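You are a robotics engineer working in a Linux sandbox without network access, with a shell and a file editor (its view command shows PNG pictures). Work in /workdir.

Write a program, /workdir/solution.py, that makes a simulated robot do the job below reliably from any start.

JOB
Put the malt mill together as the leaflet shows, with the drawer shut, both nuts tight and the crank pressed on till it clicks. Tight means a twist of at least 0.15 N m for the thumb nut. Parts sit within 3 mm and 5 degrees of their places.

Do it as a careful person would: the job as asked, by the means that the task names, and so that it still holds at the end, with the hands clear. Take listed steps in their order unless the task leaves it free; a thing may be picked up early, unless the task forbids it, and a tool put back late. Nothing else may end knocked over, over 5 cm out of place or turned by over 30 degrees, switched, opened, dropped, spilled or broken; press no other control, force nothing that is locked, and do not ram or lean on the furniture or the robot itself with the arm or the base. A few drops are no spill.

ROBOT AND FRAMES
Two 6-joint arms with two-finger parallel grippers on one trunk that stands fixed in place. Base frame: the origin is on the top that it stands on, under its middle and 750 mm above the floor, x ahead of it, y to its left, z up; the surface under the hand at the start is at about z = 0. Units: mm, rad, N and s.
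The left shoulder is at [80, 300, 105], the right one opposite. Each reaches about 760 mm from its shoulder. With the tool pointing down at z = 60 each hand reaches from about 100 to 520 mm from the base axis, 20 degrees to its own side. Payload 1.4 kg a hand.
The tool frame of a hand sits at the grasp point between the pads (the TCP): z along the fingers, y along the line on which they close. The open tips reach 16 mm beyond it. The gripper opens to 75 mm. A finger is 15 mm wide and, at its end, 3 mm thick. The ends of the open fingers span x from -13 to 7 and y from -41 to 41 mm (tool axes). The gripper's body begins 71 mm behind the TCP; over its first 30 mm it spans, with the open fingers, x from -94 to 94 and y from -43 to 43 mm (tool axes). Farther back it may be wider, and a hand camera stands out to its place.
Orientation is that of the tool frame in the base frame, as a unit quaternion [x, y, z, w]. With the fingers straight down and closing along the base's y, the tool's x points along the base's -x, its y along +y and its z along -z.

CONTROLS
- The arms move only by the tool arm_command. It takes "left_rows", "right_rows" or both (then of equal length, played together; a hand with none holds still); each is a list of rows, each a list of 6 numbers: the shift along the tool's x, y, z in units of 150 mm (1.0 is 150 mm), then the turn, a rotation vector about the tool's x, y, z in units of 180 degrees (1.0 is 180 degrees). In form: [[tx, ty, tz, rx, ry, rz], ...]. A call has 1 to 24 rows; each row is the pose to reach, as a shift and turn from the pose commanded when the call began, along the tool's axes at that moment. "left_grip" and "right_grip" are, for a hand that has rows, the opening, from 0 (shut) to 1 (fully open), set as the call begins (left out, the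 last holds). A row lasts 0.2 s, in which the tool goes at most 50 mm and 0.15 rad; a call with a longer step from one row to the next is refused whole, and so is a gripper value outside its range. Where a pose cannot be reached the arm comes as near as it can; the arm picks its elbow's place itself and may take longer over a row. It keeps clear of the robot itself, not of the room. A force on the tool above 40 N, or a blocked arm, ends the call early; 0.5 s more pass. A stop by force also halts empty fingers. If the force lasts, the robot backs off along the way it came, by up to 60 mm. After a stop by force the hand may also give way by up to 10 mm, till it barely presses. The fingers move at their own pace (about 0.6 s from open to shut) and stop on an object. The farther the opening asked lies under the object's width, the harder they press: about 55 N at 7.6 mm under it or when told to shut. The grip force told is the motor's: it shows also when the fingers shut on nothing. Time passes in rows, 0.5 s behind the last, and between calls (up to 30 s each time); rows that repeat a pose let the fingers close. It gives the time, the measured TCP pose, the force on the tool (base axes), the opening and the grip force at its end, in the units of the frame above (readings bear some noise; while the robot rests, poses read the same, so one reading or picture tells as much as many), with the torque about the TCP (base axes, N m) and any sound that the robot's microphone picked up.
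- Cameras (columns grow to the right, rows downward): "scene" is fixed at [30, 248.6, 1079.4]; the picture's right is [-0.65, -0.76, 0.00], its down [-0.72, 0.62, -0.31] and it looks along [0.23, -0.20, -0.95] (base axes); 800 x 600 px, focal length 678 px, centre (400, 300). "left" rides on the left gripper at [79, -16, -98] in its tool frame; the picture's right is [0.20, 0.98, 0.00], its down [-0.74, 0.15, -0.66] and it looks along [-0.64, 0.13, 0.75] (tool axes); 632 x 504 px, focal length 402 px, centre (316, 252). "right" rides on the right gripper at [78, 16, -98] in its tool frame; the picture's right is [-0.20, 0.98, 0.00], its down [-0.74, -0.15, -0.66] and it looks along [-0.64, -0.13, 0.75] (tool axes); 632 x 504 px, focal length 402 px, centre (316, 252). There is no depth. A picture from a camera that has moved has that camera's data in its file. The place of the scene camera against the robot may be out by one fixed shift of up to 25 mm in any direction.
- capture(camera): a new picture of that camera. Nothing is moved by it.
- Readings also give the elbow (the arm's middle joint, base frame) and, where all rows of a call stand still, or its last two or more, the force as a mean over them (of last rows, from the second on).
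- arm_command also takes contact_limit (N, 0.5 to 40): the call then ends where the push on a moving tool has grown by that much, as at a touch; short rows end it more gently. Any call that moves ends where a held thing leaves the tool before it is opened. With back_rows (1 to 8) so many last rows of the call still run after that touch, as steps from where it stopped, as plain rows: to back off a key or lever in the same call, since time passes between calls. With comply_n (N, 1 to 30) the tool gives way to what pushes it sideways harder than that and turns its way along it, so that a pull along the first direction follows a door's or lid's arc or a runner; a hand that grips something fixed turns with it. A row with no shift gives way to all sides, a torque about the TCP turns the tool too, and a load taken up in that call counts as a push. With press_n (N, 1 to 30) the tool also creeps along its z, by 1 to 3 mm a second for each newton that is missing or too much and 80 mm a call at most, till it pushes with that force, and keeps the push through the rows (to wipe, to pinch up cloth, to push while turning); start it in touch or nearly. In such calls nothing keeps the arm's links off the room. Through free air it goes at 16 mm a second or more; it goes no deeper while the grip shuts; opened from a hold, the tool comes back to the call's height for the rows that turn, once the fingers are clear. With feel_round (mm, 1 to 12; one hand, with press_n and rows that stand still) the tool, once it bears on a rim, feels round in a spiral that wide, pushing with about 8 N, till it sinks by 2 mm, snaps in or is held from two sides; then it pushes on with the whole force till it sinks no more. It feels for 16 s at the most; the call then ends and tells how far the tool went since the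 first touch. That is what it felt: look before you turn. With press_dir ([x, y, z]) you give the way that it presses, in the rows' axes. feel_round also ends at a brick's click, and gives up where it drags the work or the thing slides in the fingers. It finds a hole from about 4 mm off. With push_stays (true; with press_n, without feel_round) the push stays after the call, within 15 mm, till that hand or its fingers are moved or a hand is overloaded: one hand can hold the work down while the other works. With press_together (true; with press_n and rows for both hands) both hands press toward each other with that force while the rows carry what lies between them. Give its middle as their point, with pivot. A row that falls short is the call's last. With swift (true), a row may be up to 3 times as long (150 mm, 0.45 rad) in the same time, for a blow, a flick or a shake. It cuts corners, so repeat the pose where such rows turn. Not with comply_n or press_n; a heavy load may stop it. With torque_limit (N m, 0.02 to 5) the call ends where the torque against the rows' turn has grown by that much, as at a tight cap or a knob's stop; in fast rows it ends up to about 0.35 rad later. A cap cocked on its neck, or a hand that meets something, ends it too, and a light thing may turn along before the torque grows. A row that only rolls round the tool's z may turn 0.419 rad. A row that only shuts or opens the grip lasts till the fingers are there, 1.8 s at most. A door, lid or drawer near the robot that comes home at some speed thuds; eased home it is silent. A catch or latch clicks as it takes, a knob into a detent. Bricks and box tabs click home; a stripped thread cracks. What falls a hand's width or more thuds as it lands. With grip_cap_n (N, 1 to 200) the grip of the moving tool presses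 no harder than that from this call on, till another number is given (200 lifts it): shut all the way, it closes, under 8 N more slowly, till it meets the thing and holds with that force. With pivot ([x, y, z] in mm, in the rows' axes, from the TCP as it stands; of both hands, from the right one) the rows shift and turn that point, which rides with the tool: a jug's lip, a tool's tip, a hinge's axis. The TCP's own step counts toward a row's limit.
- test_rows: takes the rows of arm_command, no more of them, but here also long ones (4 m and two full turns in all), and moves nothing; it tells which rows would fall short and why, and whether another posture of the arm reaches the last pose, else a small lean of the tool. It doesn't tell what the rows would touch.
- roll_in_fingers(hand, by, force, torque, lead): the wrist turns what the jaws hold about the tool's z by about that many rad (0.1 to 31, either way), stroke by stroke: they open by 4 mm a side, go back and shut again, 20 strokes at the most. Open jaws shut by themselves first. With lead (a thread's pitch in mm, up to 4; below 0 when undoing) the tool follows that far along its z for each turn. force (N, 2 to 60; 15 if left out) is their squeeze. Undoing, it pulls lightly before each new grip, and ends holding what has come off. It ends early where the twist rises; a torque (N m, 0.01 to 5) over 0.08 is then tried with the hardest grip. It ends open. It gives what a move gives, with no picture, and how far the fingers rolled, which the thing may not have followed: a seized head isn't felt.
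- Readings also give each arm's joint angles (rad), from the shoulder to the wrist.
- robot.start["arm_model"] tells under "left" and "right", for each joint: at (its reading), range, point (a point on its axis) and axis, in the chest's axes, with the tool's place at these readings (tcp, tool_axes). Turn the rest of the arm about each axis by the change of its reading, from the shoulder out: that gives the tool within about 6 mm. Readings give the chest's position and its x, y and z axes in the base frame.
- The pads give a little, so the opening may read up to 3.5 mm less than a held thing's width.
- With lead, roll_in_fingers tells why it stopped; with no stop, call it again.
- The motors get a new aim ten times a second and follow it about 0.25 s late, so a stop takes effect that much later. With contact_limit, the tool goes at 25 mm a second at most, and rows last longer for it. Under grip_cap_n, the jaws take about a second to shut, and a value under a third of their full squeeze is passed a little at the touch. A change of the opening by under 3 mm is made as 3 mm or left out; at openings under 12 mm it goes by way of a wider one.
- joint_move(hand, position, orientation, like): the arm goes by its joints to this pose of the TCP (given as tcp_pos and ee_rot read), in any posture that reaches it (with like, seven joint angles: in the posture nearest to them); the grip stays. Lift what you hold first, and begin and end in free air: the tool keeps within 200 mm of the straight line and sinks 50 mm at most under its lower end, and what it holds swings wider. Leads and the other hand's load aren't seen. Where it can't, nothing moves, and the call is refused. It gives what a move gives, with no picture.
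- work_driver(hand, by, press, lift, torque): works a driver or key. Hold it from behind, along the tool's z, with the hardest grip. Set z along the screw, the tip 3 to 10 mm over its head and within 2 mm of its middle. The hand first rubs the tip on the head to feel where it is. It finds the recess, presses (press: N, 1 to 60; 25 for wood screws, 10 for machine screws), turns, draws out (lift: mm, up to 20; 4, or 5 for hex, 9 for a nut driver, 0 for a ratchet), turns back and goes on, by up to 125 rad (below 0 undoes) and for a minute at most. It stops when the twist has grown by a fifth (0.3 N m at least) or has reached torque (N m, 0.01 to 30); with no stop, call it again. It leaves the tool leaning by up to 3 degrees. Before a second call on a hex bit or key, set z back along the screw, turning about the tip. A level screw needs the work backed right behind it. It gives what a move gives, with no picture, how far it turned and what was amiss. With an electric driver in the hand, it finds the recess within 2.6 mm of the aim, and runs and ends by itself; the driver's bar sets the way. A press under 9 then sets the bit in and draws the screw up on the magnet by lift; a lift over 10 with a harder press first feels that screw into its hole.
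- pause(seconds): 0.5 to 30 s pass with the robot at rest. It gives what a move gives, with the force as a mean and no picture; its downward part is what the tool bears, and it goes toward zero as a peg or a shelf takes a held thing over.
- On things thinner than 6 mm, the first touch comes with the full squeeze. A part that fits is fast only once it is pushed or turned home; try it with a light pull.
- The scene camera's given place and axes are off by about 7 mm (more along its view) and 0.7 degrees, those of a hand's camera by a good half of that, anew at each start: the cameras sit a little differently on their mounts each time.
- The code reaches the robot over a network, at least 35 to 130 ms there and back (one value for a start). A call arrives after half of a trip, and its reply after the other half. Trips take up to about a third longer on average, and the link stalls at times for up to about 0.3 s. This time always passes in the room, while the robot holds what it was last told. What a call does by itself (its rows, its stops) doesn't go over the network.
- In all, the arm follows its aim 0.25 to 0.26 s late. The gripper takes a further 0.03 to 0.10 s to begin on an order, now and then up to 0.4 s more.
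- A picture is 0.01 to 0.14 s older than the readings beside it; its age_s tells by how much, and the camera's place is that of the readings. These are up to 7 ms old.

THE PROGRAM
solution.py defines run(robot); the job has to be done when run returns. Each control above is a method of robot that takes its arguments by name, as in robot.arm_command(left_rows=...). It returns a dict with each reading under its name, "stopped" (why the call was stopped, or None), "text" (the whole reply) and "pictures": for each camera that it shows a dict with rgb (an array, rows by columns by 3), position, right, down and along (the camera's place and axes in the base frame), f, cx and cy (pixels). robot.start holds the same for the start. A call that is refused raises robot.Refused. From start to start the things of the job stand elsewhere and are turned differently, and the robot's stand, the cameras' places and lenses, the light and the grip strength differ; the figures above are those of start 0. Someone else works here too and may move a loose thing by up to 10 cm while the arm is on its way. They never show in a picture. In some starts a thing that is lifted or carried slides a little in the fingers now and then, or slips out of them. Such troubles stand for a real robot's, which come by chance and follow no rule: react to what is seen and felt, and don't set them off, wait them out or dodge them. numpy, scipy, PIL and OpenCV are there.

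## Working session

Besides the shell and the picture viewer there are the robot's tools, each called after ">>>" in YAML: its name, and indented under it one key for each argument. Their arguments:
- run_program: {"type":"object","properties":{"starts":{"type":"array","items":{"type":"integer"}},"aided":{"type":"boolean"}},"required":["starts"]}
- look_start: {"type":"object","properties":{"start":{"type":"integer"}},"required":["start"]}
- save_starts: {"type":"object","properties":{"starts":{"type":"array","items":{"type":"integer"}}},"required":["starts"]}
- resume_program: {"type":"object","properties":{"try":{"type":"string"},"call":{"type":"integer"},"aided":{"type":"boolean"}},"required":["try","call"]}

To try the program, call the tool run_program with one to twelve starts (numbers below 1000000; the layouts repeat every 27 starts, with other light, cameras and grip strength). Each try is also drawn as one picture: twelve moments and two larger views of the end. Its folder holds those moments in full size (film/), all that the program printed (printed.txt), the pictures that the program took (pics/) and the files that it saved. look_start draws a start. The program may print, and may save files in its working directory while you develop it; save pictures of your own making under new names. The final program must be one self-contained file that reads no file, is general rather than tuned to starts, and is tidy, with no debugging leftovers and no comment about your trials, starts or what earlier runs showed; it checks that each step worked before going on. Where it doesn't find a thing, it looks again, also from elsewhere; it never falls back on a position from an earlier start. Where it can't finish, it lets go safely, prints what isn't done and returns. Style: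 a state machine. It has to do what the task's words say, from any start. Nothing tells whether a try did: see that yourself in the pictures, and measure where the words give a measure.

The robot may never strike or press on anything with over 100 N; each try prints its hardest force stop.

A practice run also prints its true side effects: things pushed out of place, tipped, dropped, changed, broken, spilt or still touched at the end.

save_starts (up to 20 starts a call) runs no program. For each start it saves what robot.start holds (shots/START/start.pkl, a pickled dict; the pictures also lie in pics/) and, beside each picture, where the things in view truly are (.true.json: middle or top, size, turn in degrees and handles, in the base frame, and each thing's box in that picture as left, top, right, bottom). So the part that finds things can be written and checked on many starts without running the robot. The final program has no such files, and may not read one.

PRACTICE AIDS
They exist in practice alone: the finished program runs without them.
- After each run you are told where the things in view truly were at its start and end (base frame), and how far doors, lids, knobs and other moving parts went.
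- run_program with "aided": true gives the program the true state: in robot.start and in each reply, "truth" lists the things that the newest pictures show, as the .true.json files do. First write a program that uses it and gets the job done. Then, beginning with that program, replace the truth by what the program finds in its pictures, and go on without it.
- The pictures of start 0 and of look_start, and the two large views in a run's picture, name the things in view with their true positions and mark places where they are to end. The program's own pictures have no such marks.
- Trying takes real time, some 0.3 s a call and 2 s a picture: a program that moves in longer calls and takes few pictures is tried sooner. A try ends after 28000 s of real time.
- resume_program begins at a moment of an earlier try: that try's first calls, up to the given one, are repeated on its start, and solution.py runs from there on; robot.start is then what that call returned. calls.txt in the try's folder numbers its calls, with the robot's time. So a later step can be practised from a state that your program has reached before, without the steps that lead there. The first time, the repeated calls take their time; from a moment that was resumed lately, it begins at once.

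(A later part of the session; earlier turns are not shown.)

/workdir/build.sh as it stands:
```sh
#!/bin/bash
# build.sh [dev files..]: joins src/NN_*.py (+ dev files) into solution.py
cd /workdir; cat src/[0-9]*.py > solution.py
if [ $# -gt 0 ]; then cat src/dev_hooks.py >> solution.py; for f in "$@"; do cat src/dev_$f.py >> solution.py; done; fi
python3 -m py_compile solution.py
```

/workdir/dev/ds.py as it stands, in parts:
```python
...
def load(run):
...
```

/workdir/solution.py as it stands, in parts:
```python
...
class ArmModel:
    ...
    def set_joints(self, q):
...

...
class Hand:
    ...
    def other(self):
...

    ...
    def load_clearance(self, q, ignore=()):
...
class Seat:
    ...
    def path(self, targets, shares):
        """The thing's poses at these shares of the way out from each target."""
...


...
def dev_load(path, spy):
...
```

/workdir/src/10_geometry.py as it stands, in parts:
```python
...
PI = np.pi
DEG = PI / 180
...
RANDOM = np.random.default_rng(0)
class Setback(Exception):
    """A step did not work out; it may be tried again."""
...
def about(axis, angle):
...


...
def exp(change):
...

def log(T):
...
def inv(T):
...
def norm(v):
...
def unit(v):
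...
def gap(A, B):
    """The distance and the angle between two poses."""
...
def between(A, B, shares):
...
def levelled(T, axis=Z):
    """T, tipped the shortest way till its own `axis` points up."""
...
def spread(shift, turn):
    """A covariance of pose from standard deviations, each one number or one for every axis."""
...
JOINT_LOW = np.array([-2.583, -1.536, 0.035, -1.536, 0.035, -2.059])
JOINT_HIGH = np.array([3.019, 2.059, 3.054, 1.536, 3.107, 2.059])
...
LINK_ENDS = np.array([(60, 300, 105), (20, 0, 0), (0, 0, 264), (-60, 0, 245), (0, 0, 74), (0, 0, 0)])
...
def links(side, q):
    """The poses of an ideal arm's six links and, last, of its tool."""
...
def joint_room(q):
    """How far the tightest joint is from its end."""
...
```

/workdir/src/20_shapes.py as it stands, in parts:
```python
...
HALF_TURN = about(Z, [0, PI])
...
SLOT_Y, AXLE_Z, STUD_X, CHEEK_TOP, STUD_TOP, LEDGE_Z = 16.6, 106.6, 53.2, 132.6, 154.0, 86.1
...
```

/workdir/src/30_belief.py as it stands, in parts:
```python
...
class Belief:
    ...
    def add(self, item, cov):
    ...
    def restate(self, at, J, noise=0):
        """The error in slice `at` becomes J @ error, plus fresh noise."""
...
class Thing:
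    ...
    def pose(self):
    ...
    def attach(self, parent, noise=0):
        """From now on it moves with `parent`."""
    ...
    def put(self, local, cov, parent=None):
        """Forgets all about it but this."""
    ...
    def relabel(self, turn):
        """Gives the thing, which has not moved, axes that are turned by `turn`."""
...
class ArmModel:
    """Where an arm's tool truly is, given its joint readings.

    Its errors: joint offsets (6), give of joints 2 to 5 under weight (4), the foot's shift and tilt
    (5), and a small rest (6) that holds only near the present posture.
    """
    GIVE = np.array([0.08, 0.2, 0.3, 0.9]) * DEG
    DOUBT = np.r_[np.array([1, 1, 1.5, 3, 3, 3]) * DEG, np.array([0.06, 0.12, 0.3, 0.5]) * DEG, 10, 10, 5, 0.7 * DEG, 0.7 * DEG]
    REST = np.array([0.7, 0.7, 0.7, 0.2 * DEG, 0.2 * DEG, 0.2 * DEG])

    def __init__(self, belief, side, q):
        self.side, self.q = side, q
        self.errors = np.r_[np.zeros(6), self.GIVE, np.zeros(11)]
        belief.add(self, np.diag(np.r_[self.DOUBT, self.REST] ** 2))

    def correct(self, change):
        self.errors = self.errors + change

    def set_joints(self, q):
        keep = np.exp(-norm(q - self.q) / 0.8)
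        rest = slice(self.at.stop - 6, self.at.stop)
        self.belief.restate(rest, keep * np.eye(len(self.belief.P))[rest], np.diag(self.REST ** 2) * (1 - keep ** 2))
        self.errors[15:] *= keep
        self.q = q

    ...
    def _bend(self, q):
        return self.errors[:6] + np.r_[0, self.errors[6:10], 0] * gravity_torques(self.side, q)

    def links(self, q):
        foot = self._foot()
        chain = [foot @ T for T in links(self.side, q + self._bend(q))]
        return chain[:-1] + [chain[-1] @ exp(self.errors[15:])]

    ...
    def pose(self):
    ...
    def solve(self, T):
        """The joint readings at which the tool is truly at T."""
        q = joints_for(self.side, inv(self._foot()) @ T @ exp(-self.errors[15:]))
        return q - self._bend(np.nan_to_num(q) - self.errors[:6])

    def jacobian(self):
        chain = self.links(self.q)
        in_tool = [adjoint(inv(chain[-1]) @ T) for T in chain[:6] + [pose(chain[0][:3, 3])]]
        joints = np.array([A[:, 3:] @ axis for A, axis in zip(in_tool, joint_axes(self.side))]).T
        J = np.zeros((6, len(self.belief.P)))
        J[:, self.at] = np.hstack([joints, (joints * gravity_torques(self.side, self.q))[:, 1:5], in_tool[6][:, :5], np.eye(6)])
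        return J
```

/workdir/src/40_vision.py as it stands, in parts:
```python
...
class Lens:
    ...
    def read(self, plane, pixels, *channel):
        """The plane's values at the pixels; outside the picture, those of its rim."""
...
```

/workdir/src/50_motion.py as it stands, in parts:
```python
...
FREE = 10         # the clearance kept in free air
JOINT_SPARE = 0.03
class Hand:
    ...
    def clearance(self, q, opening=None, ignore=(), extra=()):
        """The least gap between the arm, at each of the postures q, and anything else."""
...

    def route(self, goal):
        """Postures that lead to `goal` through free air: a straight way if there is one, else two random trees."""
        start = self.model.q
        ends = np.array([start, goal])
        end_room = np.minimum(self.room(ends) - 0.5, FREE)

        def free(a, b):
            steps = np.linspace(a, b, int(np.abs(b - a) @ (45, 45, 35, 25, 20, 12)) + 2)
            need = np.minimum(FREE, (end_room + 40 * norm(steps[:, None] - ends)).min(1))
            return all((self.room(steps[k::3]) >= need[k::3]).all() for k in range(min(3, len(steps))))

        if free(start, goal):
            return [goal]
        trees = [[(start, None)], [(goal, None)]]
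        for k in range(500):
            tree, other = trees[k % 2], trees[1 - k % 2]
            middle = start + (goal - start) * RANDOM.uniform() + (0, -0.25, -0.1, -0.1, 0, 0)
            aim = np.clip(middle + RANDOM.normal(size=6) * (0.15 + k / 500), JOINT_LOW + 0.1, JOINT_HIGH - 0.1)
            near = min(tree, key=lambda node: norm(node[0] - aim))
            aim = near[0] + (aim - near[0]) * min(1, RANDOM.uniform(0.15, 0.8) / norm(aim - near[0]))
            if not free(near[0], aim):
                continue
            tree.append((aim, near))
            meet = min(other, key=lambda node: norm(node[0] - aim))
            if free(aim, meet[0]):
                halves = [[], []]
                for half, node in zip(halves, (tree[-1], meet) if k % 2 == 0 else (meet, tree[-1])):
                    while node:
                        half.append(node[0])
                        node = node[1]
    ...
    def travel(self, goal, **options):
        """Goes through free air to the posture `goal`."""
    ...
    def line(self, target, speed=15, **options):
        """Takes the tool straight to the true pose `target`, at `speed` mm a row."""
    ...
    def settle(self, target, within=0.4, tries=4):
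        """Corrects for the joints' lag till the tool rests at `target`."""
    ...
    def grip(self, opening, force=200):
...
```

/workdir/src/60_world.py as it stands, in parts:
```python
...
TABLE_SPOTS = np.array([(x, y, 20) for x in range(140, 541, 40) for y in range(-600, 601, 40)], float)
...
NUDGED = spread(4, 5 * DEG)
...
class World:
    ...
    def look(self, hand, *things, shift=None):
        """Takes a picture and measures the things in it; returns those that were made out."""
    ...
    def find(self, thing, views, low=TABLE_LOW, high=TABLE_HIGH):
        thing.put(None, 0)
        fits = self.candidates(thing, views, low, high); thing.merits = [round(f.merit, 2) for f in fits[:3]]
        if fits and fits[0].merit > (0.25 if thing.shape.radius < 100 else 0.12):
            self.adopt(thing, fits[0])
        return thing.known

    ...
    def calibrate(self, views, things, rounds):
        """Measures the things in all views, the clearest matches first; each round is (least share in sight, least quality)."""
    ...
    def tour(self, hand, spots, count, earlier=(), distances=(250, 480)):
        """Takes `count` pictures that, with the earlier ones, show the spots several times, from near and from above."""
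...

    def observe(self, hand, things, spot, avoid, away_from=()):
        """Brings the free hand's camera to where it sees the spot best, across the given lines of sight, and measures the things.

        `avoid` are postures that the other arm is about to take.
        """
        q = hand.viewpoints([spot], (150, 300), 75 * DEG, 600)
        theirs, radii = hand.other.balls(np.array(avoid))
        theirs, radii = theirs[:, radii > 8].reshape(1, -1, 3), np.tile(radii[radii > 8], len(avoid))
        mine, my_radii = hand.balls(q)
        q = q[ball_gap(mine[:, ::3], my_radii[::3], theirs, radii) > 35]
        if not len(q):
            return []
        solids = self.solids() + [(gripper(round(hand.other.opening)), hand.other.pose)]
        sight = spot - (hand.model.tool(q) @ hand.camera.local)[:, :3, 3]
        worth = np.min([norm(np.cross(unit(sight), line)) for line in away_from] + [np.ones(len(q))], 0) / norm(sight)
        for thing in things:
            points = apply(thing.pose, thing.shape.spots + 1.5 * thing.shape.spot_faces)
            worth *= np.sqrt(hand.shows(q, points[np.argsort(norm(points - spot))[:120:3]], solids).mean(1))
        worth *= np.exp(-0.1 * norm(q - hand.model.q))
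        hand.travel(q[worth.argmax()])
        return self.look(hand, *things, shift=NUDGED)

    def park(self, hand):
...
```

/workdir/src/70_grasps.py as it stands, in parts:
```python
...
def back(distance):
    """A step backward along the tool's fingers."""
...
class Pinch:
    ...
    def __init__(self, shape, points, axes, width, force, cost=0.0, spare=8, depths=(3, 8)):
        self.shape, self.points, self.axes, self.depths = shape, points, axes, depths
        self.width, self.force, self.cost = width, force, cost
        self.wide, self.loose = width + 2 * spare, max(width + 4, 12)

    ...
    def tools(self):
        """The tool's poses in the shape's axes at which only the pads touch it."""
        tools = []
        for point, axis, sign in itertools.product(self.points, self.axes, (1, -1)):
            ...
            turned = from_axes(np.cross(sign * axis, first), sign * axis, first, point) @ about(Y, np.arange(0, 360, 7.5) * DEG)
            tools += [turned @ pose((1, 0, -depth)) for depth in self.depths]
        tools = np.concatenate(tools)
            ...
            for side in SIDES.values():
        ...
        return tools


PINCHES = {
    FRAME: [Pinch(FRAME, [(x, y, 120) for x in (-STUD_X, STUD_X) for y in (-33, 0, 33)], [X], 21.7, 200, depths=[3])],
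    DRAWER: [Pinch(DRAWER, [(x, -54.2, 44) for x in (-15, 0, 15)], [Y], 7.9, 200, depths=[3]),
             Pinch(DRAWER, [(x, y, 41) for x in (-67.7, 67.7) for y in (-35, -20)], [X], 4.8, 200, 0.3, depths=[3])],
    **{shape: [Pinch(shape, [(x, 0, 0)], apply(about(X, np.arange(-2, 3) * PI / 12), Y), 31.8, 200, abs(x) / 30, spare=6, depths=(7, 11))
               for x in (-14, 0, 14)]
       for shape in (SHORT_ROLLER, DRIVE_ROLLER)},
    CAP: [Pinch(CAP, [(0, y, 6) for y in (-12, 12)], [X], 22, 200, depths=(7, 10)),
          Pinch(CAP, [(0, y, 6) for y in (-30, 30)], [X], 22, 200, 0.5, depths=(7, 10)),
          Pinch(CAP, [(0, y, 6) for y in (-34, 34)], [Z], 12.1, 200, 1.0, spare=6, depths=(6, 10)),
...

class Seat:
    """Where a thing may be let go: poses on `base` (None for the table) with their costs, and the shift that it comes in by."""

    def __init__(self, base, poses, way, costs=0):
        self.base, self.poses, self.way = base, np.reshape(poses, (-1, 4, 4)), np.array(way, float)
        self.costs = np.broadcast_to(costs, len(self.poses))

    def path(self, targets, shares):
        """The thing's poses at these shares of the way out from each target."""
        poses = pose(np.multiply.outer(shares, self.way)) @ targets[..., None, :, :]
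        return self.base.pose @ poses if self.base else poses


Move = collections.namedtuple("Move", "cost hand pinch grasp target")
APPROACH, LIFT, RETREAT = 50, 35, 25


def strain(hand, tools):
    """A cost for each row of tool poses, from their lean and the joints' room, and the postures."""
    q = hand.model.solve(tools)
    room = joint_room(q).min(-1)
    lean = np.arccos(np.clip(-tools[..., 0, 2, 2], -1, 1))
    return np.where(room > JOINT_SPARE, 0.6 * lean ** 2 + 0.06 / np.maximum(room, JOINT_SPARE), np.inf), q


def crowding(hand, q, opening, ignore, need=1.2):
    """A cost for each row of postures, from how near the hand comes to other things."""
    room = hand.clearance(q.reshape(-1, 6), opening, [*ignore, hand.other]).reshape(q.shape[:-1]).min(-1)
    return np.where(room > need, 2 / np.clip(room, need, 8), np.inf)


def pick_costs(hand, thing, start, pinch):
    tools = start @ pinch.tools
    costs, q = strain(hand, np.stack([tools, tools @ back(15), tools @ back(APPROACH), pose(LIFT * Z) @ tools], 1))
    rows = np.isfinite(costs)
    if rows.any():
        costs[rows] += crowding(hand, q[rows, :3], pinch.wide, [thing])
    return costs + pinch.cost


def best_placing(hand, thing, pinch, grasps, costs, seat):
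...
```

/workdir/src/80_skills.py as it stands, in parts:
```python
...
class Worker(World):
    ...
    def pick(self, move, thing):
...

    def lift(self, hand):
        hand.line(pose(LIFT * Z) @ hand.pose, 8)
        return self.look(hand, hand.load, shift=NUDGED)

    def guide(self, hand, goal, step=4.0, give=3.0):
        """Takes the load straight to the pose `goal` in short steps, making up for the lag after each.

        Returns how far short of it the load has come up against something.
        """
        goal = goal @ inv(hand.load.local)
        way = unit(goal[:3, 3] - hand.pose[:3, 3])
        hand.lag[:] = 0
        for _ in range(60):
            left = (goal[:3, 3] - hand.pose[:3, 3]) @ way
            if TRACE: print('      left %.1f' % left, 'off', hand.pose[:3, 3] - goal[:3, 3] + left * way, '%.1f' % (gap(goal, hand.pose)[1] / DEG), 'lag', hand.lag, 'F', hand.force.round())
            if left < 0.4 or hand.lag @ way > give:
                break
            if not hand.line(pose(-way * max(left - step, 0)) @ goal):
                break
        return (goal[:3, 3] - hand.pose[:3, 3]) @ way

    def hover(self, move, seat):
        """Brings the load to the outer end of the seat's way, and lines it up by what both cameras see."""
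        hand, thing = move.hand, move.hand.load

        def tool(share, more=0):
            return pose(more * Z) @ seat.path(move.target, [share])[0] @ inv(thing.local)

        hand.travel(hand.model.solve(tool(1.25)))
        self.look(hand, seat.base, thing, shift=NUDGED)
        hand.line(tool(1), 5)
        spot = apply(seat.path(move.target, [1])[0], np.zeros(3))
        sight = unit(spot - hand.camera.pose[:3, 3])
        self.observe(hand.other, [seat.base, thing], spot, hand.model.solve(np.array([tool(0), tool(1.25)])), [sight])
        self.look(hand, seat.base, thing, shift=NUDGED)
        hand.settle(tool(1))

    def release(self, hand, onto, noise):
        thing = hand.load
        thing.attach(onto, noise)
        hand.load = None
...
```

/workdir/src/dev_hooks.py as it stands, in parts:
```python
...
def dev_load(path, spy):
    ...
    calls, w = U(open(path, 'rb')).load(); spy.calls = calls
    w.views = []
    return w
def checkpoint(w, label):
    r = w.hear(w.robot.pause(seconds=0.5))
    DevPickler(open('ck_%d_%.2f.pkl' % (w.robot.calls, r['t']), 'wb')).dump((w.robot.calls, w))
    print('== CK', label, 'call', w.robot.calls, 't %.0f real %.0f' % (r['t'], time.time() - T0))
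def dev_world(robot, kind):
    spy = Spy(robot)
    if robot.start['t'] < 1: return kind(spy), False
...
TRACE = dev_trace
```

View /workdir/m0.png

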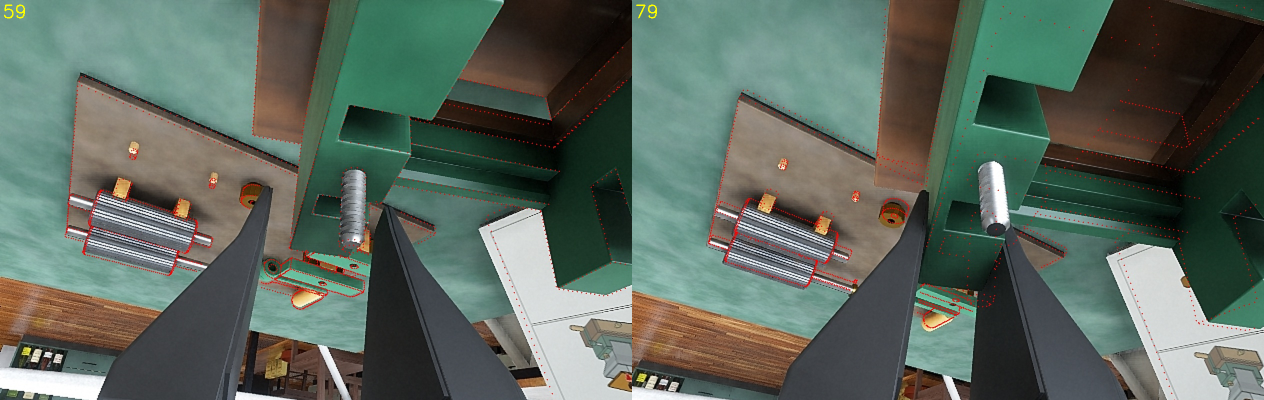

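```bash
cd /workdir
python3 - <<'E'
import re
def sub(f,a,b):
    s=open(f).read(); assert s.count(a)==1,(f,a,s.count(a)); open(f,'w').write(s.replace(a,b))
f='src/30_belief.py'
sub(f,'''    Its errors: joint offsets (6), give of joints 2 to 5 under weight (4), the foot's shift and tilt
    (5), and a small rest (6) that holds only near the present posture.
''','''    Its errors: joint offsets (6), give of joints 2 to 5 under weight (4), the foot's shift and tilt
    (5), a small rest (6) that holds only near the present posture, and the gears' play (6), which
    changes with every move.
''')
sub(f,'''0.2 * DEG, 0.2 * DEG, 0.2 * DEG])
''','''0.2 * DEG, 0.2 * DEG, 0.2 * DEG, *np.array([0.11, 0.03, 0.03, 0.06, 0.12, 0.12]) * DEG])
''')
sub(f,'self.GIVE, np.zeros(11)]','self.GIVE, np.zeros(17)]')
sub(f,'''        keep = np.exp(-norm(q - self.q) / 0.8)
        rest = slice(self.at.stop - 6, self.at.stop)
        self.belief.restate(rest, keep * np.eye(len(self.belief.P))[rest], np.diag(self.REST ** 2) * (1 - keep ** 2))''',
'''        keep = np.exp(-norm(q - self.q) / np.repeat([0.8, 0.02], 6))
        rest = slice(self.at.stop - 12, self.at.stop)
        self.belief.restate(rest, keep[:, None] * np.eye(len(self.belief.P))[rest], np.diag(self.REST ** 2 * (1 - keep ** 2)))''')
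sub(f,'return self.errors[:6] + np.r_[0,','return self.errors[:6] + self.errors[21:] + np.r_[0,')
sub(f,'exp(self.errors[15:])]','exp(self.errors[15:21])]')
sub(f,'exp(-self.errors[15:]))','exp(-self.errors[15:21]))')
sub(f,'in_tool[6][:, :5], np.eye(6)])','in_tool[6][:, :5], np.eye(6), joints])')
s=open('src/70_grasps.py').read()
i=s.index('class Seat:')
s=s[:i]+'''class Seat:
    """Where a thing is to go: any of the `poses` on `base` (None for the table), at their costs.

    It comes in straight from the shift `way`, and may be let go short of home by any of `shorts` mm.
    """

    def __init__(self, base, poses, way, shorts=(0,), costs=0):
        self.base, self.poses, self.shorts = base, np.reshape(poses, (-1, 4, 4)), np.array(shorts, float)
        self.length, self.out, self.costs = norm(np.array(way, float)), unit(np.array(way, float)), costs

    def along(self, homes, distances):
        """The thing's poses on the table when it is that far from home."""
        poses = pose(np.multiply.outer(distances, self.out)) @ homes
        return self.base.pose @ poses if self.base else poses


Move = collections.namedtuple("Move", "cost hand pinch grasp home short")
NO_MOVE = Move(np.inf, *[None] * 5)
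APPROACH, LIFT, RETREAT = 50, 35, 25


def strain(hand, tools):
    """A cost for each row of tool poses, from their lean and the joints' room, and the postures."""
    q = hand.model.solve(tools)
    room = joint_room(q).min(-1)
    lean = np.arccos(np.clip(-tools[..., 0, 2, 2], -1, 1))
    reach = np.maximum(norm(tools[..., 0, :2, 3] - LINK_ENDS[0, :2] * (1, hand.side)) - 350, 0)
    return np.where(room > JOINT_SPARE, 0.6 * lean ** 2 + reach / 300 + 0.06 / np.maximum(room, JOINT_SPARE), np.inf), q


def crowding(hand, q, opening, ignore, need=1.2):
    """A cost for each row of postures, from how near the hand comes to other things."""
    room = hand.clearance(q.reshape(-1, 6), opening, [*ignore, hand.other]).reshape(q.shape[:-1]).min(-1)
    return np.where(room > need, 2 / np.clip(room, need, 8), np.inf)


def pick_costs(hand, thing, start, pinch):
    tools = start @ pinch.tools
    costs, q = strain(hand, np.stack([tools, tools @ back(15), tools @ back(APPROACH), pose(LIFT * Z) @ tools], 1))
    for postures, opening in ((q[:, :3], pinch.wide), (q[:, :1], pinch.shut)):
        rows = np.isfinite(costs)
        if rows.any():
            costs[rows] += crowding(hand, postures[rows], opening, [thing]) / 2
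    return costs + pinch.cost


def best_placing(hand, thing, pinch, grasps, costs, seat, bound=np.inf):
    """The cheapest Move, under `bound`, that ends at the seat with one of the grasps, which cost `costs` to begin with."""
    homes, shorts = (a.ravel() for a in np.meshgrid(np.arange(len(seat.poses)), seat.shorts))
    distances = shorts[:, None] + np.outer(seat.length - shorts, [0, 0.25, 0.6, 1])
    tools = seat.along(seat.poses[homes, None], distances) @ grasps[:, None, None]
    more, q = strain(hand, np.concatenate([tools, tools[:, :, :1] @ back(RETREAT)], 2))
    total = costs[:, None] + more + np.broadcast_to(seat.costs, len(seat.poses))[homes] + 4 * (shorts - shorts.min()) / seat.length
    order = np.argsort(total, axis=None)[:min(np.isfinite(total).sum(), 2400)]
    best = NO_MOVE
    for k in range(0, len(order), 80):
        g, t = np.unravel_index(order[k:k + 80], total.shape)
        if total[g[0], t[0]] + 0.5 > min(best.cost, bound):
            break
        sums = total[g, t] + (crowding(hand, q[g, t], pinch.loose, [thing], 0.8) + crowding(hand, q[g, t, :1], pinch.shut, [thing], 0.8)) / 2
        i = sums.argmin()
        if sums[i] < best.cost:
            best = Move(sums[i], hand, pinch, grasps[g[i]], seat.poses[homes[t[i]]], shorts[t[i]])
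    return best


def plan(hands, thing, start, seat):
    """The cheapest way to take the thing from `start` to the seat in one grasp; its cost is inf if there is none."""
    best = NO_MOVE
    for pinch, hand in itertools.product(PINCHES[thing.shape], hands):
        costs = pick_costs(hand, thing, start, pinch)
        rows = costs < best.cost
        if rows.any():
            best = min(best, best_placing(hand, thing, pinch, pinch.tools[rows], costs[rows], seat, best.cost), key=lambda move: move.cost)
    return best
'''
s=s.replace("self.wide, self.loose = width + 2 * spare, max(width + 4, 12)","self.wide, self.loose, self.shut = width + 2 * spare, max(width + 4, 12), width - 2")
s=s.replace("turned @ pose((1, 0, -depth))","turned @ back(depth)")
s=s.replace("[X], 22, 200, depths=(7, 10)),","[X], 22, 200, depths=(8, 11, 13)),").replace("[X], 22, 200, 0.5, depths=(7, 10)),","[X], 22, 200, 0.5, depths=(8, 11, 13)),")
open('src/70_grasps.py','w').write(s)
s=open('src/80_skills.py').read()
i=s.index('    def lift(self, hand):')
s=s[:i]+'''    def lift(self, hand):
        top = pose(LIFT * Z) @ hand.pose
        hand.line(top, 8)
        hand.settle(top, 4, 2)
        return self.look(hand, hand.load, shift=NUDGED)

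    def guide(self, hand, goal, way, step=4.0, give=3.0):
        """Takes the load along `way` to the pose `goal` in short steps, making up for the lag after each.

        Returns how far short of it the load has come up against something.
        """
        goal = goal @ inv(hand.load.local)
        hand.lag[:] = 0
        for _ in range(60):
            left = (goal[:3, 3] - hand.pose[:3, 3]) @ way
            if TRACE: print('      left %.1f' % left, 'off', hand.pose[:3, 3] - goal[:3, 3] + left * way, '%.1f' % (gap(goal, hand.pose)[1] / DEG), 'lag', hand.lag, 'F', hand.force.round())
            if left < 0.4 or hand.lag @ way > give:
                break
            if not hand.line(pose(-way * max(left - step, 0)) @ goal):
                break
        return (goal[:3, 3] - hand.pose[:3, 3]) @ way

    def hover(self, move, seat):
        """Brings the load to the outer end of the seat's way, and lines it up by what both cameras see."""
        hand, thing = move.hand, move.hand.load

        def tool(distance):
            return seat.along(move.home, distance) @ inv(thing.local)

        hand.travel(hand.model.solve(tool(seat.length + 10)))
        self.look(hand, seat.base, thing, shift=NUDGED)
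        hand.line(tool(seat.length), 5)
        spot = seat.along(move.home, seat.length)[:3, 3]
        sight = unit(spot - hand.camera.pose[:3, 3])
        self.observe(hand.other, [seat.base, thing], spot, hand.model.solve(tool(np.array([move.short, seat.length + 10]))), [sight])
        self.look(hand, seat.base, thing, shift=NUDGED)
        hand.settle(tool(seat.length), 1.2)

    def insert(self, move, seat, within=1.5):
        """Feeds the load into the seat; where it catches, it is drawn back a little and aimed anew."""
        hand, thing = move.hand, move.hand.load
        way, aside = -seat.base.pose[:3, :3] @ seat.out, np.zeros(3)
        for attempt in range(8):
            left = self.guide(hand, pose(aside) @ seat.along(move.home, move.short), way)
            if left < within:
                return
            for eye in (hand.other, hand):
                self.look(eye, seat.base, thing, shift=NUDGED)
            if TRACE: print('    caught', log(inv(seat.along(move.home, move.short + left)) @ thing.pose) * np.repeat([1, 57.3], 3))
            hand.line(pose(-hand.lag - 3 * way) @ hand.pose)
            aside = np.cross(way, RANDOM.normal(size=3)) * 0.15 * attempt
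            hand.settle(pose(aside) @ seat.along(move.home, move.short + left + 3) @ inv(thing.local), 1.2)
        raise Setback(f"the {thing.name} does not go in")

    def release(self, hand, onto, noise):
        thing = hand.load
        thing.attach(onto, noise)
        hand.load = None
        hand.line(pose(-hand.lag) @ hand.pose)
        hand.grip(hand.pinch.loose)
        hand.line(hand.pose @ back(RETREAT), 8)
'''
open('src/80_skills.py','w').write(s)
f='src/dev_hooks.py'
sub(f,"    w.views = []\n","""    w.views = []
    if len(w.hands[0].model.errors) == 21:
        b = w.belief; old = b.P; ats = [i.at for i in b.items]; items = b.items; b.items, b.P = [], np.zeros((0, 0)); idx = []
        for i, at in zip(items, ats):
            arm = isinstance(i, ArmModel); b.add(i, np.eye(27 if arm else 6) * (.1 * DEG) ** 2); idx += list(range(i.at.start, i.at.start + at.stop - at.start))
            if arm: i.errors = np.r_[i.errors, np.zeros(6)]
        b.P[np.ix_(idx, idx)] = old
""")
E
cat > src/dev_a.py <<'E'
def run(robot):
    w, resumed = dev_world(robot, Worker)
    w.rollers[0].put(pose((0, -SLOT_Y, AXLE_Z)), spread(.5, .005), w.frame)
    f = w.frame
    spins = (HALF_TURN[:, None] @ about(X, np.arange(-2, 3) * PI / 12)).reshape(-1, 4, 4)
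    for t, seat in [(w.rollers[1], Seat(f, pose((0, SLOT_Y, AXLE_Z)) @ spins, (0, 0, 46), [0, 6, 11, 15, 18, 21])),
                         *[(c, Seat(f, pose((x, 0, CHEEK_TOP)) @ HALF_TURN, (0, 0, 26), [0, 3, 6])) for c, x in zip(w.caps, (-STUD_X, STUD_X))]]:
        if t.parent: continue
        if t.shape.spin is X: t.relabel(about(X, np.arctan2(-t.pose[2, 1], t.pose[2, 2])))
        m = plan(w.hands, t, t.pose, seat); print(t.name, m.cost, m.hand.name, log(m.grasp), m.short)
        w.park(m.hand.other)
        w.pick(m, t); w.lift(m.hand)
        w.hover(m, seat); w.insert(m, seat)
        w.release(m.hand, f, 0); t.put(m.home, spread(.7, .01), f); w.look(m.hand, f, t, shift=NUDGED); print(log(inv(m.home) @ t.local) * np.repeat([1, 57.3], 3))
        checkpoint(w, t.name)
E
./build.sh a
```

```text
(no output)
```

>>> resume_program:
  try: "011_start0"
  call: 91

```text
start 0: the program crashed; ended at 251 s after 49 calls; force stops 0; side effects: malt cap1 is still touched; picture: runs/017_start0/film.png
truly, at the start (base frame, mm): malt mill frame middle [344.0, 25.0, 77.0], turned 21.0 degrees; short roller middle [265.0, -267.0, 30.0], turned -90.0 degrees; drive roller middle [288.0, -332.0, 30.0], turned -90.0 degrees; bearing cap middle [440.0, -200.0, 28.0], turned -90.0 degrees; bearing cap middle [440.0, -255.0, 28.0], turned -90.0 degrees; mill hopper middle [404.0, 217.0, 80.0], turned -94.0 degrees; hopper lid middle [450.0, 407.0, 36.0], turned -103.0 degrees; grist drawer middle [244.0, 274.0, 36.0], turned -94.0 degrees; thumb nut middle [395.0, -145.0, 9.0], turned 5.0 degrees; thumb nut middle [333.0, -191.0, 16.0], turned -26.0 degrees; mill crank middle [442.0, -344.0, 19.0], turned 0.0 degrees; roller board middle [350.0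, -275.0, 20.0], turned -90.0 degrees; hopper board middle [329.0, 298.0, 9.0], turned -94.0 degrees; malt mill leaflet middle [639.0, 73.0, 133.0], turned -94.0 degrees
truly, at the end (base frame, mm): malt mill frame middle [344.0, 25.0, 77.0], turned 21.0 degrees; short roller middle [338.0, 39.0, 108.0], turned -69.0 degrees; drive roller middle [373.0, 17.0, 108.0], turned -69.0 degrees; bearing cap middle [440.0, -200.0, 28.0], turned -90.0 degrees; bearing cap middle [438.0, -256.0, 63.0], turned -89.0 degrees; mill hopper middle [404.0, 217.0, 80.0], turned -94.0 degrees; hopper lid middle [450.0, 407.0, 36.0], turned -103.0 degrees; grist drawer middle [244.0, 274.0, 36.0], turned -94.0 degrees; thumb nut middle [395.0, -145.0, 9.0], turned 5.0 degrees; thumb nut middle [333.0, -191.0, 16.0], turned -26.0 degrees; mill crank middle [441.0, -344.0, 19.0], turned 0.0 degrees; roller board middle [350.0, -275.0, 20.0], turned -90.0 degrees; hopper board middle [329.0, 298.0, 9.0], turned -94.0 degrees; malt mill leaflet middle [639.0, 73.0, 133.0], turned -94.0 degrees
slack 0.7 [-0.   0.   0.1 -0.  -0.  -0. ] 
    see 109 r frame q 0.62 a 202 slack 2.2 [-1.1  0.7 -1.  -0.1  0.2  0.2] 
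    see 109 r short roller q 0.42 a 152 slack 1.5 [ 0.5  0.2 -0.3 -0.  -0.1  0.3] 
    see 110 l frame q 0.63 a 219 slack 1.2 [-0.4 -0.4  0.1 -0.   0.   0. ] 
    see 110 l short roller q 0.44 a 184 slack 0.6 [-0.1  0.   0.1  0.   0.   0. ] 
      left 34.8 off [-0.1  0.8 -0. ] 0.3 lag [0. 0. 0.] F [-2.  1. -7.]
      left 30.7 off [-1.3 -0.3  0. ] 0.5 lag [1.3 0.2 0.1] F [ 1. -0. -3.]
      left 25.6 off [ 0.3  0.1 -0. ] 0.3 lag [1.  0.1 1.1] F [-0. -1. -3.]
      left 22.8 off [-0.6 -1.6  0. ] 0.2 lag [ 1.6  1.7 -0.1] F [ 1. -0. -4.]
      left 17.7 off [-0.5  0.4 -0. ] 0.2 lag [2.1 1.2 1. ] F [ 3. -2. -3.]
      left 13.7 off [-0.5  0.2 -0. ] 0.2 lag [2.6 1.1 1. ] F [ 2. -2. -4.]
      left 12.0 off [ 0.2 -0.3  0. ] 0.2 lag [ 2.3  1.4 -1.3] F [ 1. -0. -4.]
      left 6.5 off [ 0.3 -0.1  0. ] 0.3 lag [2.  1.5 0.2] F [ 0.  0. -4.]
      left 3.2 off [-0.  -0.6  0. ] 0.2 lag [ 2.   2.1 -0.6] F [-1.  0. -4.]
      left 0.2 off [-0.1 -0.5  0. ] 0.2 lag [ 2.1  2.6 -0.9] F [ 1. -0. -4.]
    see 127 l frame q 0.55 a 195 slack 1.8 [ 1.   1.  -0.1  0.1  0.   0.3] 
    see 127 l short roller q 0.39 a 95 slack 1.5 [-0.8 -0.4  0.  -0.   0.   0.1] 
[-0.7 -0.3  0.   0.   0.   0.1]
== CK short roller call 128 t 233 real 62
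cap 1 3.0244762402273015 right [  0.  -37.9  16.3  -1.8   1.8   0.6] 3.0
    see 131 r cap 1 q 0.65 a 120 slack 4.5 [ 0.6  0.9 -0.1  0.1 -0.5 -0. ] 
    see 133 r cap 1 q 0.59 a 126 slack 2.0 [-0.  -0.3  0.2 -0.3  0.2 -0. ] 
   gripped cap 1 21.5 22
    see 140 r cap 1 q 0.58 a 86 slack 3.7 [-0.1 -0.   0.6  0.   1.   0.8] 
Traceback (most recent call last):
  File "solution.py", line 1647, in run
    w.hover(m, seat); w.insert(m, seat)
    ~~~~~~~^^^^^^^^^
  File "solution.py", line 1531, in hover
    hand.travel(hand.model.solve(tool(seat.length + 10)))
    ~~~~~~~~~~~^^^^^^^^^^^^^^^^^^^^^^^^^^^^^^^^^^^^^^^^^^
  File "solution.py", line 968, in travel
    done = self.follow(self.route(goal), 0.75 if self.load else 1.0, **options)
                       ~~~~~~~~~~^^^^^^
  File "solution.py", line 936, in route
    raise Setback(f"the {self.name} arm finds no free way")
<run_path>.Setback: the right arm finds no free way
```

```bash
cd /workdir; cat dev/fake.py; cat > dev/t5.py <<'E'
import sys; sys.path.insert(0,'/workdir')
from solution import *
class Sp: pass
w=dev_load(glob.glob('/workdir/runs/017_start0/ck_128*')[0],Sp()); f=w.frame; t=w.caps[0]
seat=Seat(f, pose((-STUD_X, 0, CHEEK_TOP)) @ HALF_TURN, (0, 0, 26), [0, 3, 6])
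m=plan(w.hands,t,t.pose,seat); h=m.hand
h.other.model.set_joints(np.array([-0.25, -0.45, 1.45, 1.25, PI / 2, 0]))
h.model.set_joints(h.model.solve(pose(35*Z)@t.pose@m.grasp)); t.put(inv(m.grasp),0,h.model); h.load=t; h.opening=21.5
g=h.model.solve(seat.along(m.home,36)@m.grasp); print(h.model.q/DEG,g/DEG)
q=np.linspace(h.model.q,g,40); print(h.clearance(q),h.load_clearance(q))
E
python3 dev/t5.py
```

```text
import sys,pickle,numpy as np
sys.path.insert(0,'/workdir')
import solution as S
class Fake:
    Refused=RuntimeError
    def __init__(s,n):
        s.start=pickle.load(open(f'/workdir/shots/{n}/start.pkl','rb')); s.r=dict(s.start); s.r['stopped']=None; s.n=0
        s.T={h:S.links(sd,np.delete(s.r[h+'_joint angles'],2))[-1] for h,sd in S.SIDES.items()}
        s.M={h:S.inv(s.T[h])@S.told_camera(s.start['pictures'][h]) for h in S.SIDES}
    def arm_command(s,**kw):
        for h,sd in S.SIDES.items():
            if h+'_rows' in kw:
                R=S.exp(np.array([[0]*6]+kw[h+'_rows'])*np.repeat([150,np.pi],3)); d,a=S.gap(R[:-1],R[1:]); assert d.max()<=50 and a.max()<=.15,(d,a); s.n+=len(d)
                s.T[h]=s.T[h]@R[-1]; s.r[h+'_joint angles']=np.insert(S.joints_for(sd,s.T[h]),2,0); s.r[h+'_tcp_pos']=s.T[h][:3,3]
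            if h+'_grip' in kw: s.r[h+'_gripper_width']=75*kw[h+'_grip']
        return dict(s.r)
    def capture(s,camera):
        C=s.T[camera]@s.M[camera]; p=dict(s.start['pictures'][camera]); p.update(right=C[:3,0],down=C[:3,1],along=C[:3,2],position=C[:3,3]); return dict(pictures={camera:p})
if __name__=='__main__':
    import os; os.chdir('/tmp')
    for n in sys.argv[1:]: f=Fake(n); S.run(f); print(f.n,'rows')
[  7.9  -2.  122.7  25.5  94.5  10.2] [ 35.3  16.2  74.8  81.8  53.1 -67.9]
[27.3 24.7 26.3 28.1 29.9 31.7 33.7 35.7 37.8 39.9 40.  40.  40.  40.  40.  40.  40.  40.  40.  40.  40.  40.  40.  40.  40.  40.  40.  40.  39.6 34.  29.4 25.4 20.1 19.6 19.3 22.2 25.5
 29.  32.4 32.5] [ 7.7  8.3 12.1 12.6  7.2  8.5  9.8 11.2 12.7 14.5 16.5 19.6 24.4 26.7 29.3 32.8 35.4 39.9 40.  40.  40.  36.  30.4 29.5 21.2 16.8 17.7 14.9 10.1  7.7  8.6  7.   3.3  2.9  0.4  1.4  3.3
  1.2  2.   8.9]
```

```bash
cd /workdir; cat >> dev/t5.py <<'E'
for k in range(4):
    t0=time.time()
    try: print(len(h.route(g)),time.time()-t0)
    except Setback as e: print(e,time.time()-t0)
v=pickle.load(open('/workdir/runs/017_start0/v140.pkl','rb')); loc=inv(v['tool'])@v['things']['cap 1']; print(log(m.grasp@loc)*np.repeat([1,57.3],3)); print(h.model.solve(seat.along(m.home,36)@inv(loc))/DEG, m.cost,log(m.grasp))
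E
python3 dev/t5.py | tail -6
```

```text
the right arm finds no free way 7.695926666259766
2 2.865198850631714
the right arm finds no free way 7.826941967010498
the right arm finds no free way 7.868529319763184
[ 0.1 -0.   0.9  0.1  1.   0.5]
[ 35.5  14.8  76.9  79.6  53.6 -67. ] 3.0244762402273015 [  0.  -37.9  16.3  -1.8   1.8   0.6]
```

```bash
cd /workdir; cat > dev/ed.py <<'E'
def sub(f,a,b):
    f='/workdir/src/'+f; s=open(f).read(); assert s.count(a)==1,(f,a[:60],s.count(a)); open(f,'w').write(s.replace(a,b))
def cut(f,a,b,new):
    """replace from marker a up to (not including) marker b (None: end)"""
    f='/workdir/src/'+f; s=open(f).read(); i=s.index(a); j=len(s) if b is None else s.index(b,i+1); open(f,'w').write(s[:i]+new+s[j:])
E
cd dev; python3 - <<'E'
from ed import *
f='50_motion.py'
sub(f,'''            middle = start + (goal - start) * RANDOM.uniform() + (0, -0.25, -0.1, -0.1, 0, 0)
            aim = np.clip(middle + RANDOM.normal(size=6) * (0.15 + k / 500), JOINT_LOW + 0.1, JOINT_HIGH - 0.1)
            near = min(tree, key=lambda node: norm(node[0] - aim))
            aim = near[0] + (aim - near[0]) * min(1, RANDOM.uniform(0.15, 0.8) / norm(aim - near[0]))
            if not free(near[0], aim):
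''','''            if k < 12 or k % 8 < 2:
                near = tree[-1]
                aim = self.raised(near[0], 30)
            else:
                aim = start + (goal - start) * RANDOM.uniform() + (0, -0.25, -0.1, -0.1, 0, 0) + RANDOM.normal(size=6) * (0.15 + k / 500)
                near = min(tree, key=lambda node: norm(node[0] - aim))
                aim = near[0] + (aim - near[0]) * min(1, RANDOM.uniform(0.1, 0.8) / norm(aim - near[0]))
            aim = np.clip(aim, JOINT_LOW + JOINT_SPARE, JOINT_HIGH - JOINT_SPARE)
            if not free(near[0], aim):
''')
sub(f,'''    def route(self, goal):''','''    def raised(self, q, height):
        """A posture near q that has the TCP about that much higher."""
        nudges = np.eye(6)[:3] * 0.01
        slope = (links(self.side, q + nudges)[-1] - links(self.side, q)[-1])[:, :3, 3]
        return q + np.linalg.solve(slope @ slope.T + 0.1 * np.eye(3), slope @ Z * height) @ nudges

    def route(self, goal):''')
sub(f,"end_room = np.minimum(self.room(ends) - 0.5, FREE)","end_room = np.minimum(self.room(ends) - 2.5, FREE)")
sub('80_skills.py','''            if not hand.line(pose(-way * max(left - step, 0)) @ goal):''','''            aim = pose(-way * max(left - step, 0)) @ goal
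            if not hand.line(between(pose(way * min(left, step)) @ hand.pose, aim, 0.6)):''')
E
cd ..; ./build.sh a; python3 dev/t5.py | tail -6 | head -4
```

```text
2 0.13991475105285645
2 0.14943170547485352
2 0.13876843452453613
2 0.1339128017425537
```

>>> resume_program:
  try: "017_start0"
  call: 128

```text
start 0: the program crashed; ended at 278 s after 30 calls; force stops 0; side effects: none; picture: runs/018_start0/film.png
truly, at the start (base frame, mm): malt mill frame middle [344.0, 25.0, 77.0], turned 21.0 degrees; short roller middle [265.0, -267.0, 30.0], turned -90.0 degrees; drive roller middle [288.0, -332.0, 30.0], turned -90.0 degrees; bearing cap middle [440.0, -200.0, 28.0], turned -90.0 degrees; bearing cap middle [440.0, -255.0, 28.0], turned -90.0 degrees; mill hopper middle [404.0, 217.0, 80.0], turned -94.0 degrees; hopper lid middle [450.0, 407.0, 36.0], turned -103.0 degrees; grist drawer middle [244.0, 274.0, 36.0], turned -94.0 degrees; thumb nut middle [395.0, -145.0, 9.0], turned 5.0 degrees; thumb nut middle [333.0, -191.0, 16.0], turned -26.0 degrees; mill crank middle [442.0, -344.0, 19.0], turned 0.0 degrees; roller board middle [350.0, -275.0, 20.0], turned -90.0 degrees; hopper board middle [329.0, 298.0, 9.0], turned -94.0 degrees; malt mill leaflet middle [639.0, 73.0, 133.0], turned -94.0 degrees
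truly, at the end (base frame, mm): malt mill frame middle [344.0, 25.0, 77.0], turned 21.0 degrees; short roller middle [338.0, 39.0, 108.0], turned -69.0 degrees; drive roller middle [373.0, 17.0, 108.0], turned -69.0 degrees; bearing cap middle [440.0, -200.0, 28.0], turned -90.0 degrees; bearing cap middle [294.0, 6.0, 130.0], turned 21.0 degrees; mill hopper middle [404.0, 217.0, 80.0], turned -94.0 degrees; hopper lid middle [450.0, 407.0, 36.0], turned -103.0 degrees; grist drawer middle [244.0, 274.0, 36.0], turned -94.0 degrees; thumb nut middle [333.0, -191.0, 16.0], turned -26.0 degrees; roller board middle [350.0, -275.0, 20.0], turned -90.0 degrees; hopper board middle [329.0, 298.0, 9.0], turned -94.0 degrees; malt mill leaflet middle [639.0, 73.0, 133.0], turned -94.0 degrees
resumed /workdir/runs/017_start0/ck_128_233.10.pkl 1.1
cap 1 3.024273849909477 right [  0.  -37.9  16.3  -1.8   1.8   0.6] 3.0
    see 131 r cap 1 q 0.65 a 120 slack 4.5 [ 0.7  0.9 -0.3 -0.  -0.2 -0.1] 
    see 133 r cap 1 q 0.58 a 126 slack 2.0 [-0.7 -0.6  0.8 -0.2 -0.   0.1] 
   gripped cap 1 21.5 22
    see 138 r cap 1 q 0.54 a 86 slack 3.7 [0.5 0.2 0.1 0.  0.4 0.2] 
    see 141 r frame q 0.60 a 175 slack 2.2 [-0.7  0.5 -0.3 -0.1  0.1  0.2] 
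    see 141 r cap 1 q 0.58 a 86 slack 0.9 [-0.1 -0.4  0.1 -0.1 -0.1 -0.1] 
    see 144 l frame q 0.48 a 262 slack 2.3 [ 0.2 -0.3  0.8 -0.1 -0.1  0. ] 
    see 144 l cap 1 q 0.59 a 203 slack 8.3 [ 0.4 -4.  -0.1 -0.4 -0.1 -0. ] 
    see 145 r frame q 0.56 a 174 slack 1.7 [-0.4  0.7  0.5  0.  -0.   0.1] 
    see 145 r cap 1 q 0.54 a 88 slack 1.3 [-0.3  1.   0.2  0.  -0.2 -0.2] 
      left 23.1 off [-0.7 -0.4  0. ] 0.2 lag [0. 0. 0.] F [ 2. -0. -3.]
      left 19.6 off [-0.4 -0.2  0. ] 0.3 lag [ 0.   0.  -0.5] F [ 3.  1. -1.]
      left 15.7 off [-0.2 -0.   0. ] 0.1 lag [-0.1  0.  -0.6] F [ 3.  1. -2.]
      left 11.9 off [-0.8  0.6 -0. ] 0.2 lag [ 0.6 -0.5 -0.7] F [ 2.  1. -1.]
      left 8.7 off [-0.8  0.8 -0. ] 0.1 lag [ 1.  -1.1 -1.5] F [ 1.  0. -1.]
      left 4.4 off [-0.2 -0.1  0. ] 0.1 lag [ 0.8 -0.8 -1.2] F [ 1.  1. -0.]
      left 0.6 off [-1.3  1.5 -0. ] 0.2 lag [ 1.9 -2.2 -1.5] F [ 3.  1. -1.]
      left 0.3 off [-0.3  0.4 -0. ] 0.2 lag [ 1.6 -2.1 -1.8] F [ 1. -1. -4.]
    see 157 r frame q 0.57 a 170 slack 1.8 [ 0.6 -1.4 -0.5 -0.1 -0.  -0.1] 
    see 157 r cap 1 q 0.50 a 94 slack 1.5 [-0.4  0.6 -0.3 -0.1 -0.1 -0. ] 
[-0.3  0.4 -0.2 -0.1 -0.1 -0. ]
== CK cap 1 call 158 t 278 real 106
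Traceback (most recent call last):
  File "solution.py", line 1655, in run
    m = plan(w.hands, t, t.pose, seat); print(t.name, m.cost, m.hand.name, log(m.grasp), m.short)
                                                              ^^^^^^^^^^^
AttributeError: 'NoneType' object has no attribute 'name'
```

```bash
cd /workdir; cat > src/dev_b.py <<'E'
def run(robot):
    w, resumed = dev_world(robot, Worker); f = w.frame
    seat = Seat(f, pose((-STUD_X, 0, STUD_TOP + 7.5 - 3)) @ about(Z, np.arange(24) * PI / 12), (0, 0, 9))
    for t in w.nuts: print(t.pose[:3, 3], t.pose[:3, 2])
    t = max(w.nuts, key=lambda t: t.pose[2, 3])
    m = plan(w.hands, t, t.pose, seat); h = m.hand; print(t.name, m.cost, m.hand.name, m.grasp)
    w.park(m.hand.other)
    w.pick(m, t); w.lift(m.hand)
    w.hover(m, seat); checkpoint(w, 'hover')
    print(w.guide(h, seat.along(m.home, 0), -Z, 1.5, 2))
    w.look(h, f, t); w.look(h.other, f, t); print(log(inv(f.pose) @ t.pose))
    checkpoint(w, 'on stud')
E
./build.sh b
```

```text
(no output)
```

>>> resume_program:
  try: "018_start0"
  call: 158

```text
start 0: the program crashed; ended at 308 s after 14 calls; force stops 0; side effects: none; picture: runs/019_start0/film.png
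truly, at the start (base frame, mm): malt mill frame middle [344.0, 25.0, 77.0], turned 21.0 degrees; short roller middle [265.0, -267.0, 30.0], turned -90.0 degrees; drive roller middle [288.0, -332.0, 30.0], turned -90.0 degrees; bearing cap middle [440.0, -200.0, 28.0], turned -90.0 degrees; bearing cap middle [440.0, -255.0, 28.0], turned -90.0 degrees; mill hopper middle [404.0, 217.0, 80.0], turned -94.0 degrees; hopper lid middle [450.0, 407.0, 36.0], turned -103.0 degrees; grist drawer middle [244.0, 274.0, 36.0], turned -94.0 degrees; thumb nut middle [395.0, -145.0, 9.0], turned 5.0 degrees; thumb nut middle [333.0, -191.0, 16.0], turned -26.0 degrees; mill crank middle [442.0, -344.0, 19.0], turned 0.0 degrees; roller board middle [350.0, -275.0, 20.0], turned -90.0 degrees; hopper board middle [329.0, 298.0, 9.0], turned -94.0 degrees; malt mill leaflet middle [639.0, 73.0, 133.0], turned -94.0 degrees
truly, at the end (base frame, mm): malt mill frame middle [344.0, 25.0, 77.0], turned 21.0 degrees; short roller middle [338.0, 39.0, 108.0], turned -69.0 degrees; drive roller middle [373.0, 17.0, 108.0], turned -69.0 degrees; bearing cap middle [440.0, -200.0, 28.0], turned -90.0 degrees; bearing cap middle [294.0, 6.0, 130.0], turned 21.0 degrees; mill hopper middle [404.0, 217.0, 80.0], turned -94.0 degrees; hopper lid middle [450.0, 407.0, 36.0], turned -103.0 degrees; grist drawer middle [244.0, 274.0, 36.0], turned -94.0 degrees; thumb nut middle [395.0, -145.0, 9.0], turned 5.0 degrees; thumb nut middle [251.0, -94.0, 9.0], turned 124.0 degrees; mill crank middle [441.0, -344.0, 19.0], turned 0.0 degrees; roller board middle [350.0, -275.0, 20.0], turned -90.0 degrees; hopper board middle [329.0, 298.0, 9.0], turned -94.0 degrees; malt mill leaflet middle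 [639.0, 73.0, 133.0], turned -94.0 degrees
resumed /workdir/runs/018_start0/ck_158_277.70.pkl 0.3
[ 343.5 -193.3   13.7] [-0.  0.  1.]
[ 404.1 -146.     8.1] [0.  0.2 1. ]
nut 1 2.97680064344858 right [[-0.4  0.9 -0.2  2.7]
 [ 0.8  0.5  0.4 -4.8]
 [ 0.5  0.  -0.9 11.9]
 [ 0.   0.   0.   1. ]]
    see 162 r nut 1 q 0.72 a 65 slack 4.0 [-1.5 -0.1  0.5 -2.2 -0.9  0.1] 
    see 164 r nut 1 q 0.63 a 65 slack 1.9 [-0.6  0.7 -0.5  0.4  0.3 -0. ] 
   gripped nut 1 20.3 21
    see 170 r nut 1 q 0.52 a 48 slack 2.3 [-0.9  1.8  0.  -0.3  0.4  0. ] 
  ! 172 stopped in row 8 (right hand): the held thing left the tool; the commanded pose is now the measured one {}
Traceback (most recent call last):
  File "solution.py", line 1654, in run
    w.hover(m, seat); checkpoint(w, 'hover')
    ~~~~~~~^^^^^^^^^
  File "solution.py", line 1542, in hover
    hand.travel(hand.model.solve(tool(seat.length + 10)))
    ~~~~~~~~~~~^^^^^^^^^^^^^^^^^^^^^^^^^^^^^^^^^^^^^^^^^^
  File "solution.py", line 982, in travel
    raise Setback(f"the {self.name} arm was held up on its way")
<run_path>.Setback: the right arm was held up on its way
```

```bash
cd /workdir/dev; python3 - <<'E'
from ed import *
f='60_world.py'
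sub(f,'''    def observe(self, hand,''','''    def relocate(self, thing, spot):
        """Searches for a loose thing round the spot, then farther and farther off."""
        last, views = (thing.local, thing.parent), []
        for reach, count in ((130, 3), (260, 4), (1200, 8)):
            spots = TABLE_SPOTS[norm(TABLE_SPOTS[:, :2] - spot[:2]) < reach]
            for hand in self.hands:
                own = spots[spots[:, 1] * hand.side > -130]
                if len(own) > 0.55 * len(spots):
                    self.park(hand.other)
                    views += self.tour(hand, own, count, views, (200 + thing.shape.radius, 330 + thing.shape.radius))
            self.calibrate(views[-count:], [other for other in self.standing if other is not thing], [(0.2, 0.35)])
            if self.find(thing, views, spots[:, :2].min(0) - 20, spots[:, :2].max(0) + 20):
                return
        raise Setback(f"the {thing.name} is not found")

    def observe(self, hand,''')
sub(f,"        last, views = (thing.local, thing.parent), []\n","        thing.put(None, 0)\n        views = []\n")
E
cd ..; cat > src/dev_b.py <<'E'
def run(robot):
    w, resumed = dev_world(robot, Worker); f = w.frame
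    seat = Seat(f, pose((-STUD_X, 0, STUD_TOP + 7.5 - 3)) @ about(Z, np.arange(24) * PI / 12), (0, 0, 9))
    t = max(w.nuts, key=lambda t: t.pose[2, 3])
    for k in range(3):
        t.relabel(inv(t.pose) @ levelled(t.pose)) if 0 else None
        m = plan(w.hands, t, t.pose, seat); h = m.hand; print(t.name, m.cost, m.hand.name, log(m.grasp))
        w.park(m.hand.other)
        w.pick(m, t); w.lift(m.hand)
        try: w.hover(m, seat); break
        except Setback as e:
            print(e); h.load = None; spot = t.middle; t.put(None, 0); h.grip(75); w.relocate(t, spot); print(t.pose, t.merits)
    checkpoint(w, 'hover')
    print(w.guide(h, seat.along(m.home, 0), -Z, 1.5, 2))
    w.look(h, f, t); w.look(h.other, f, t); print(log(inv(f.pose) @ t.pose))
    checkpoint(w, 'on stud')
E
./build.sh b
```

```text
(no output)
```

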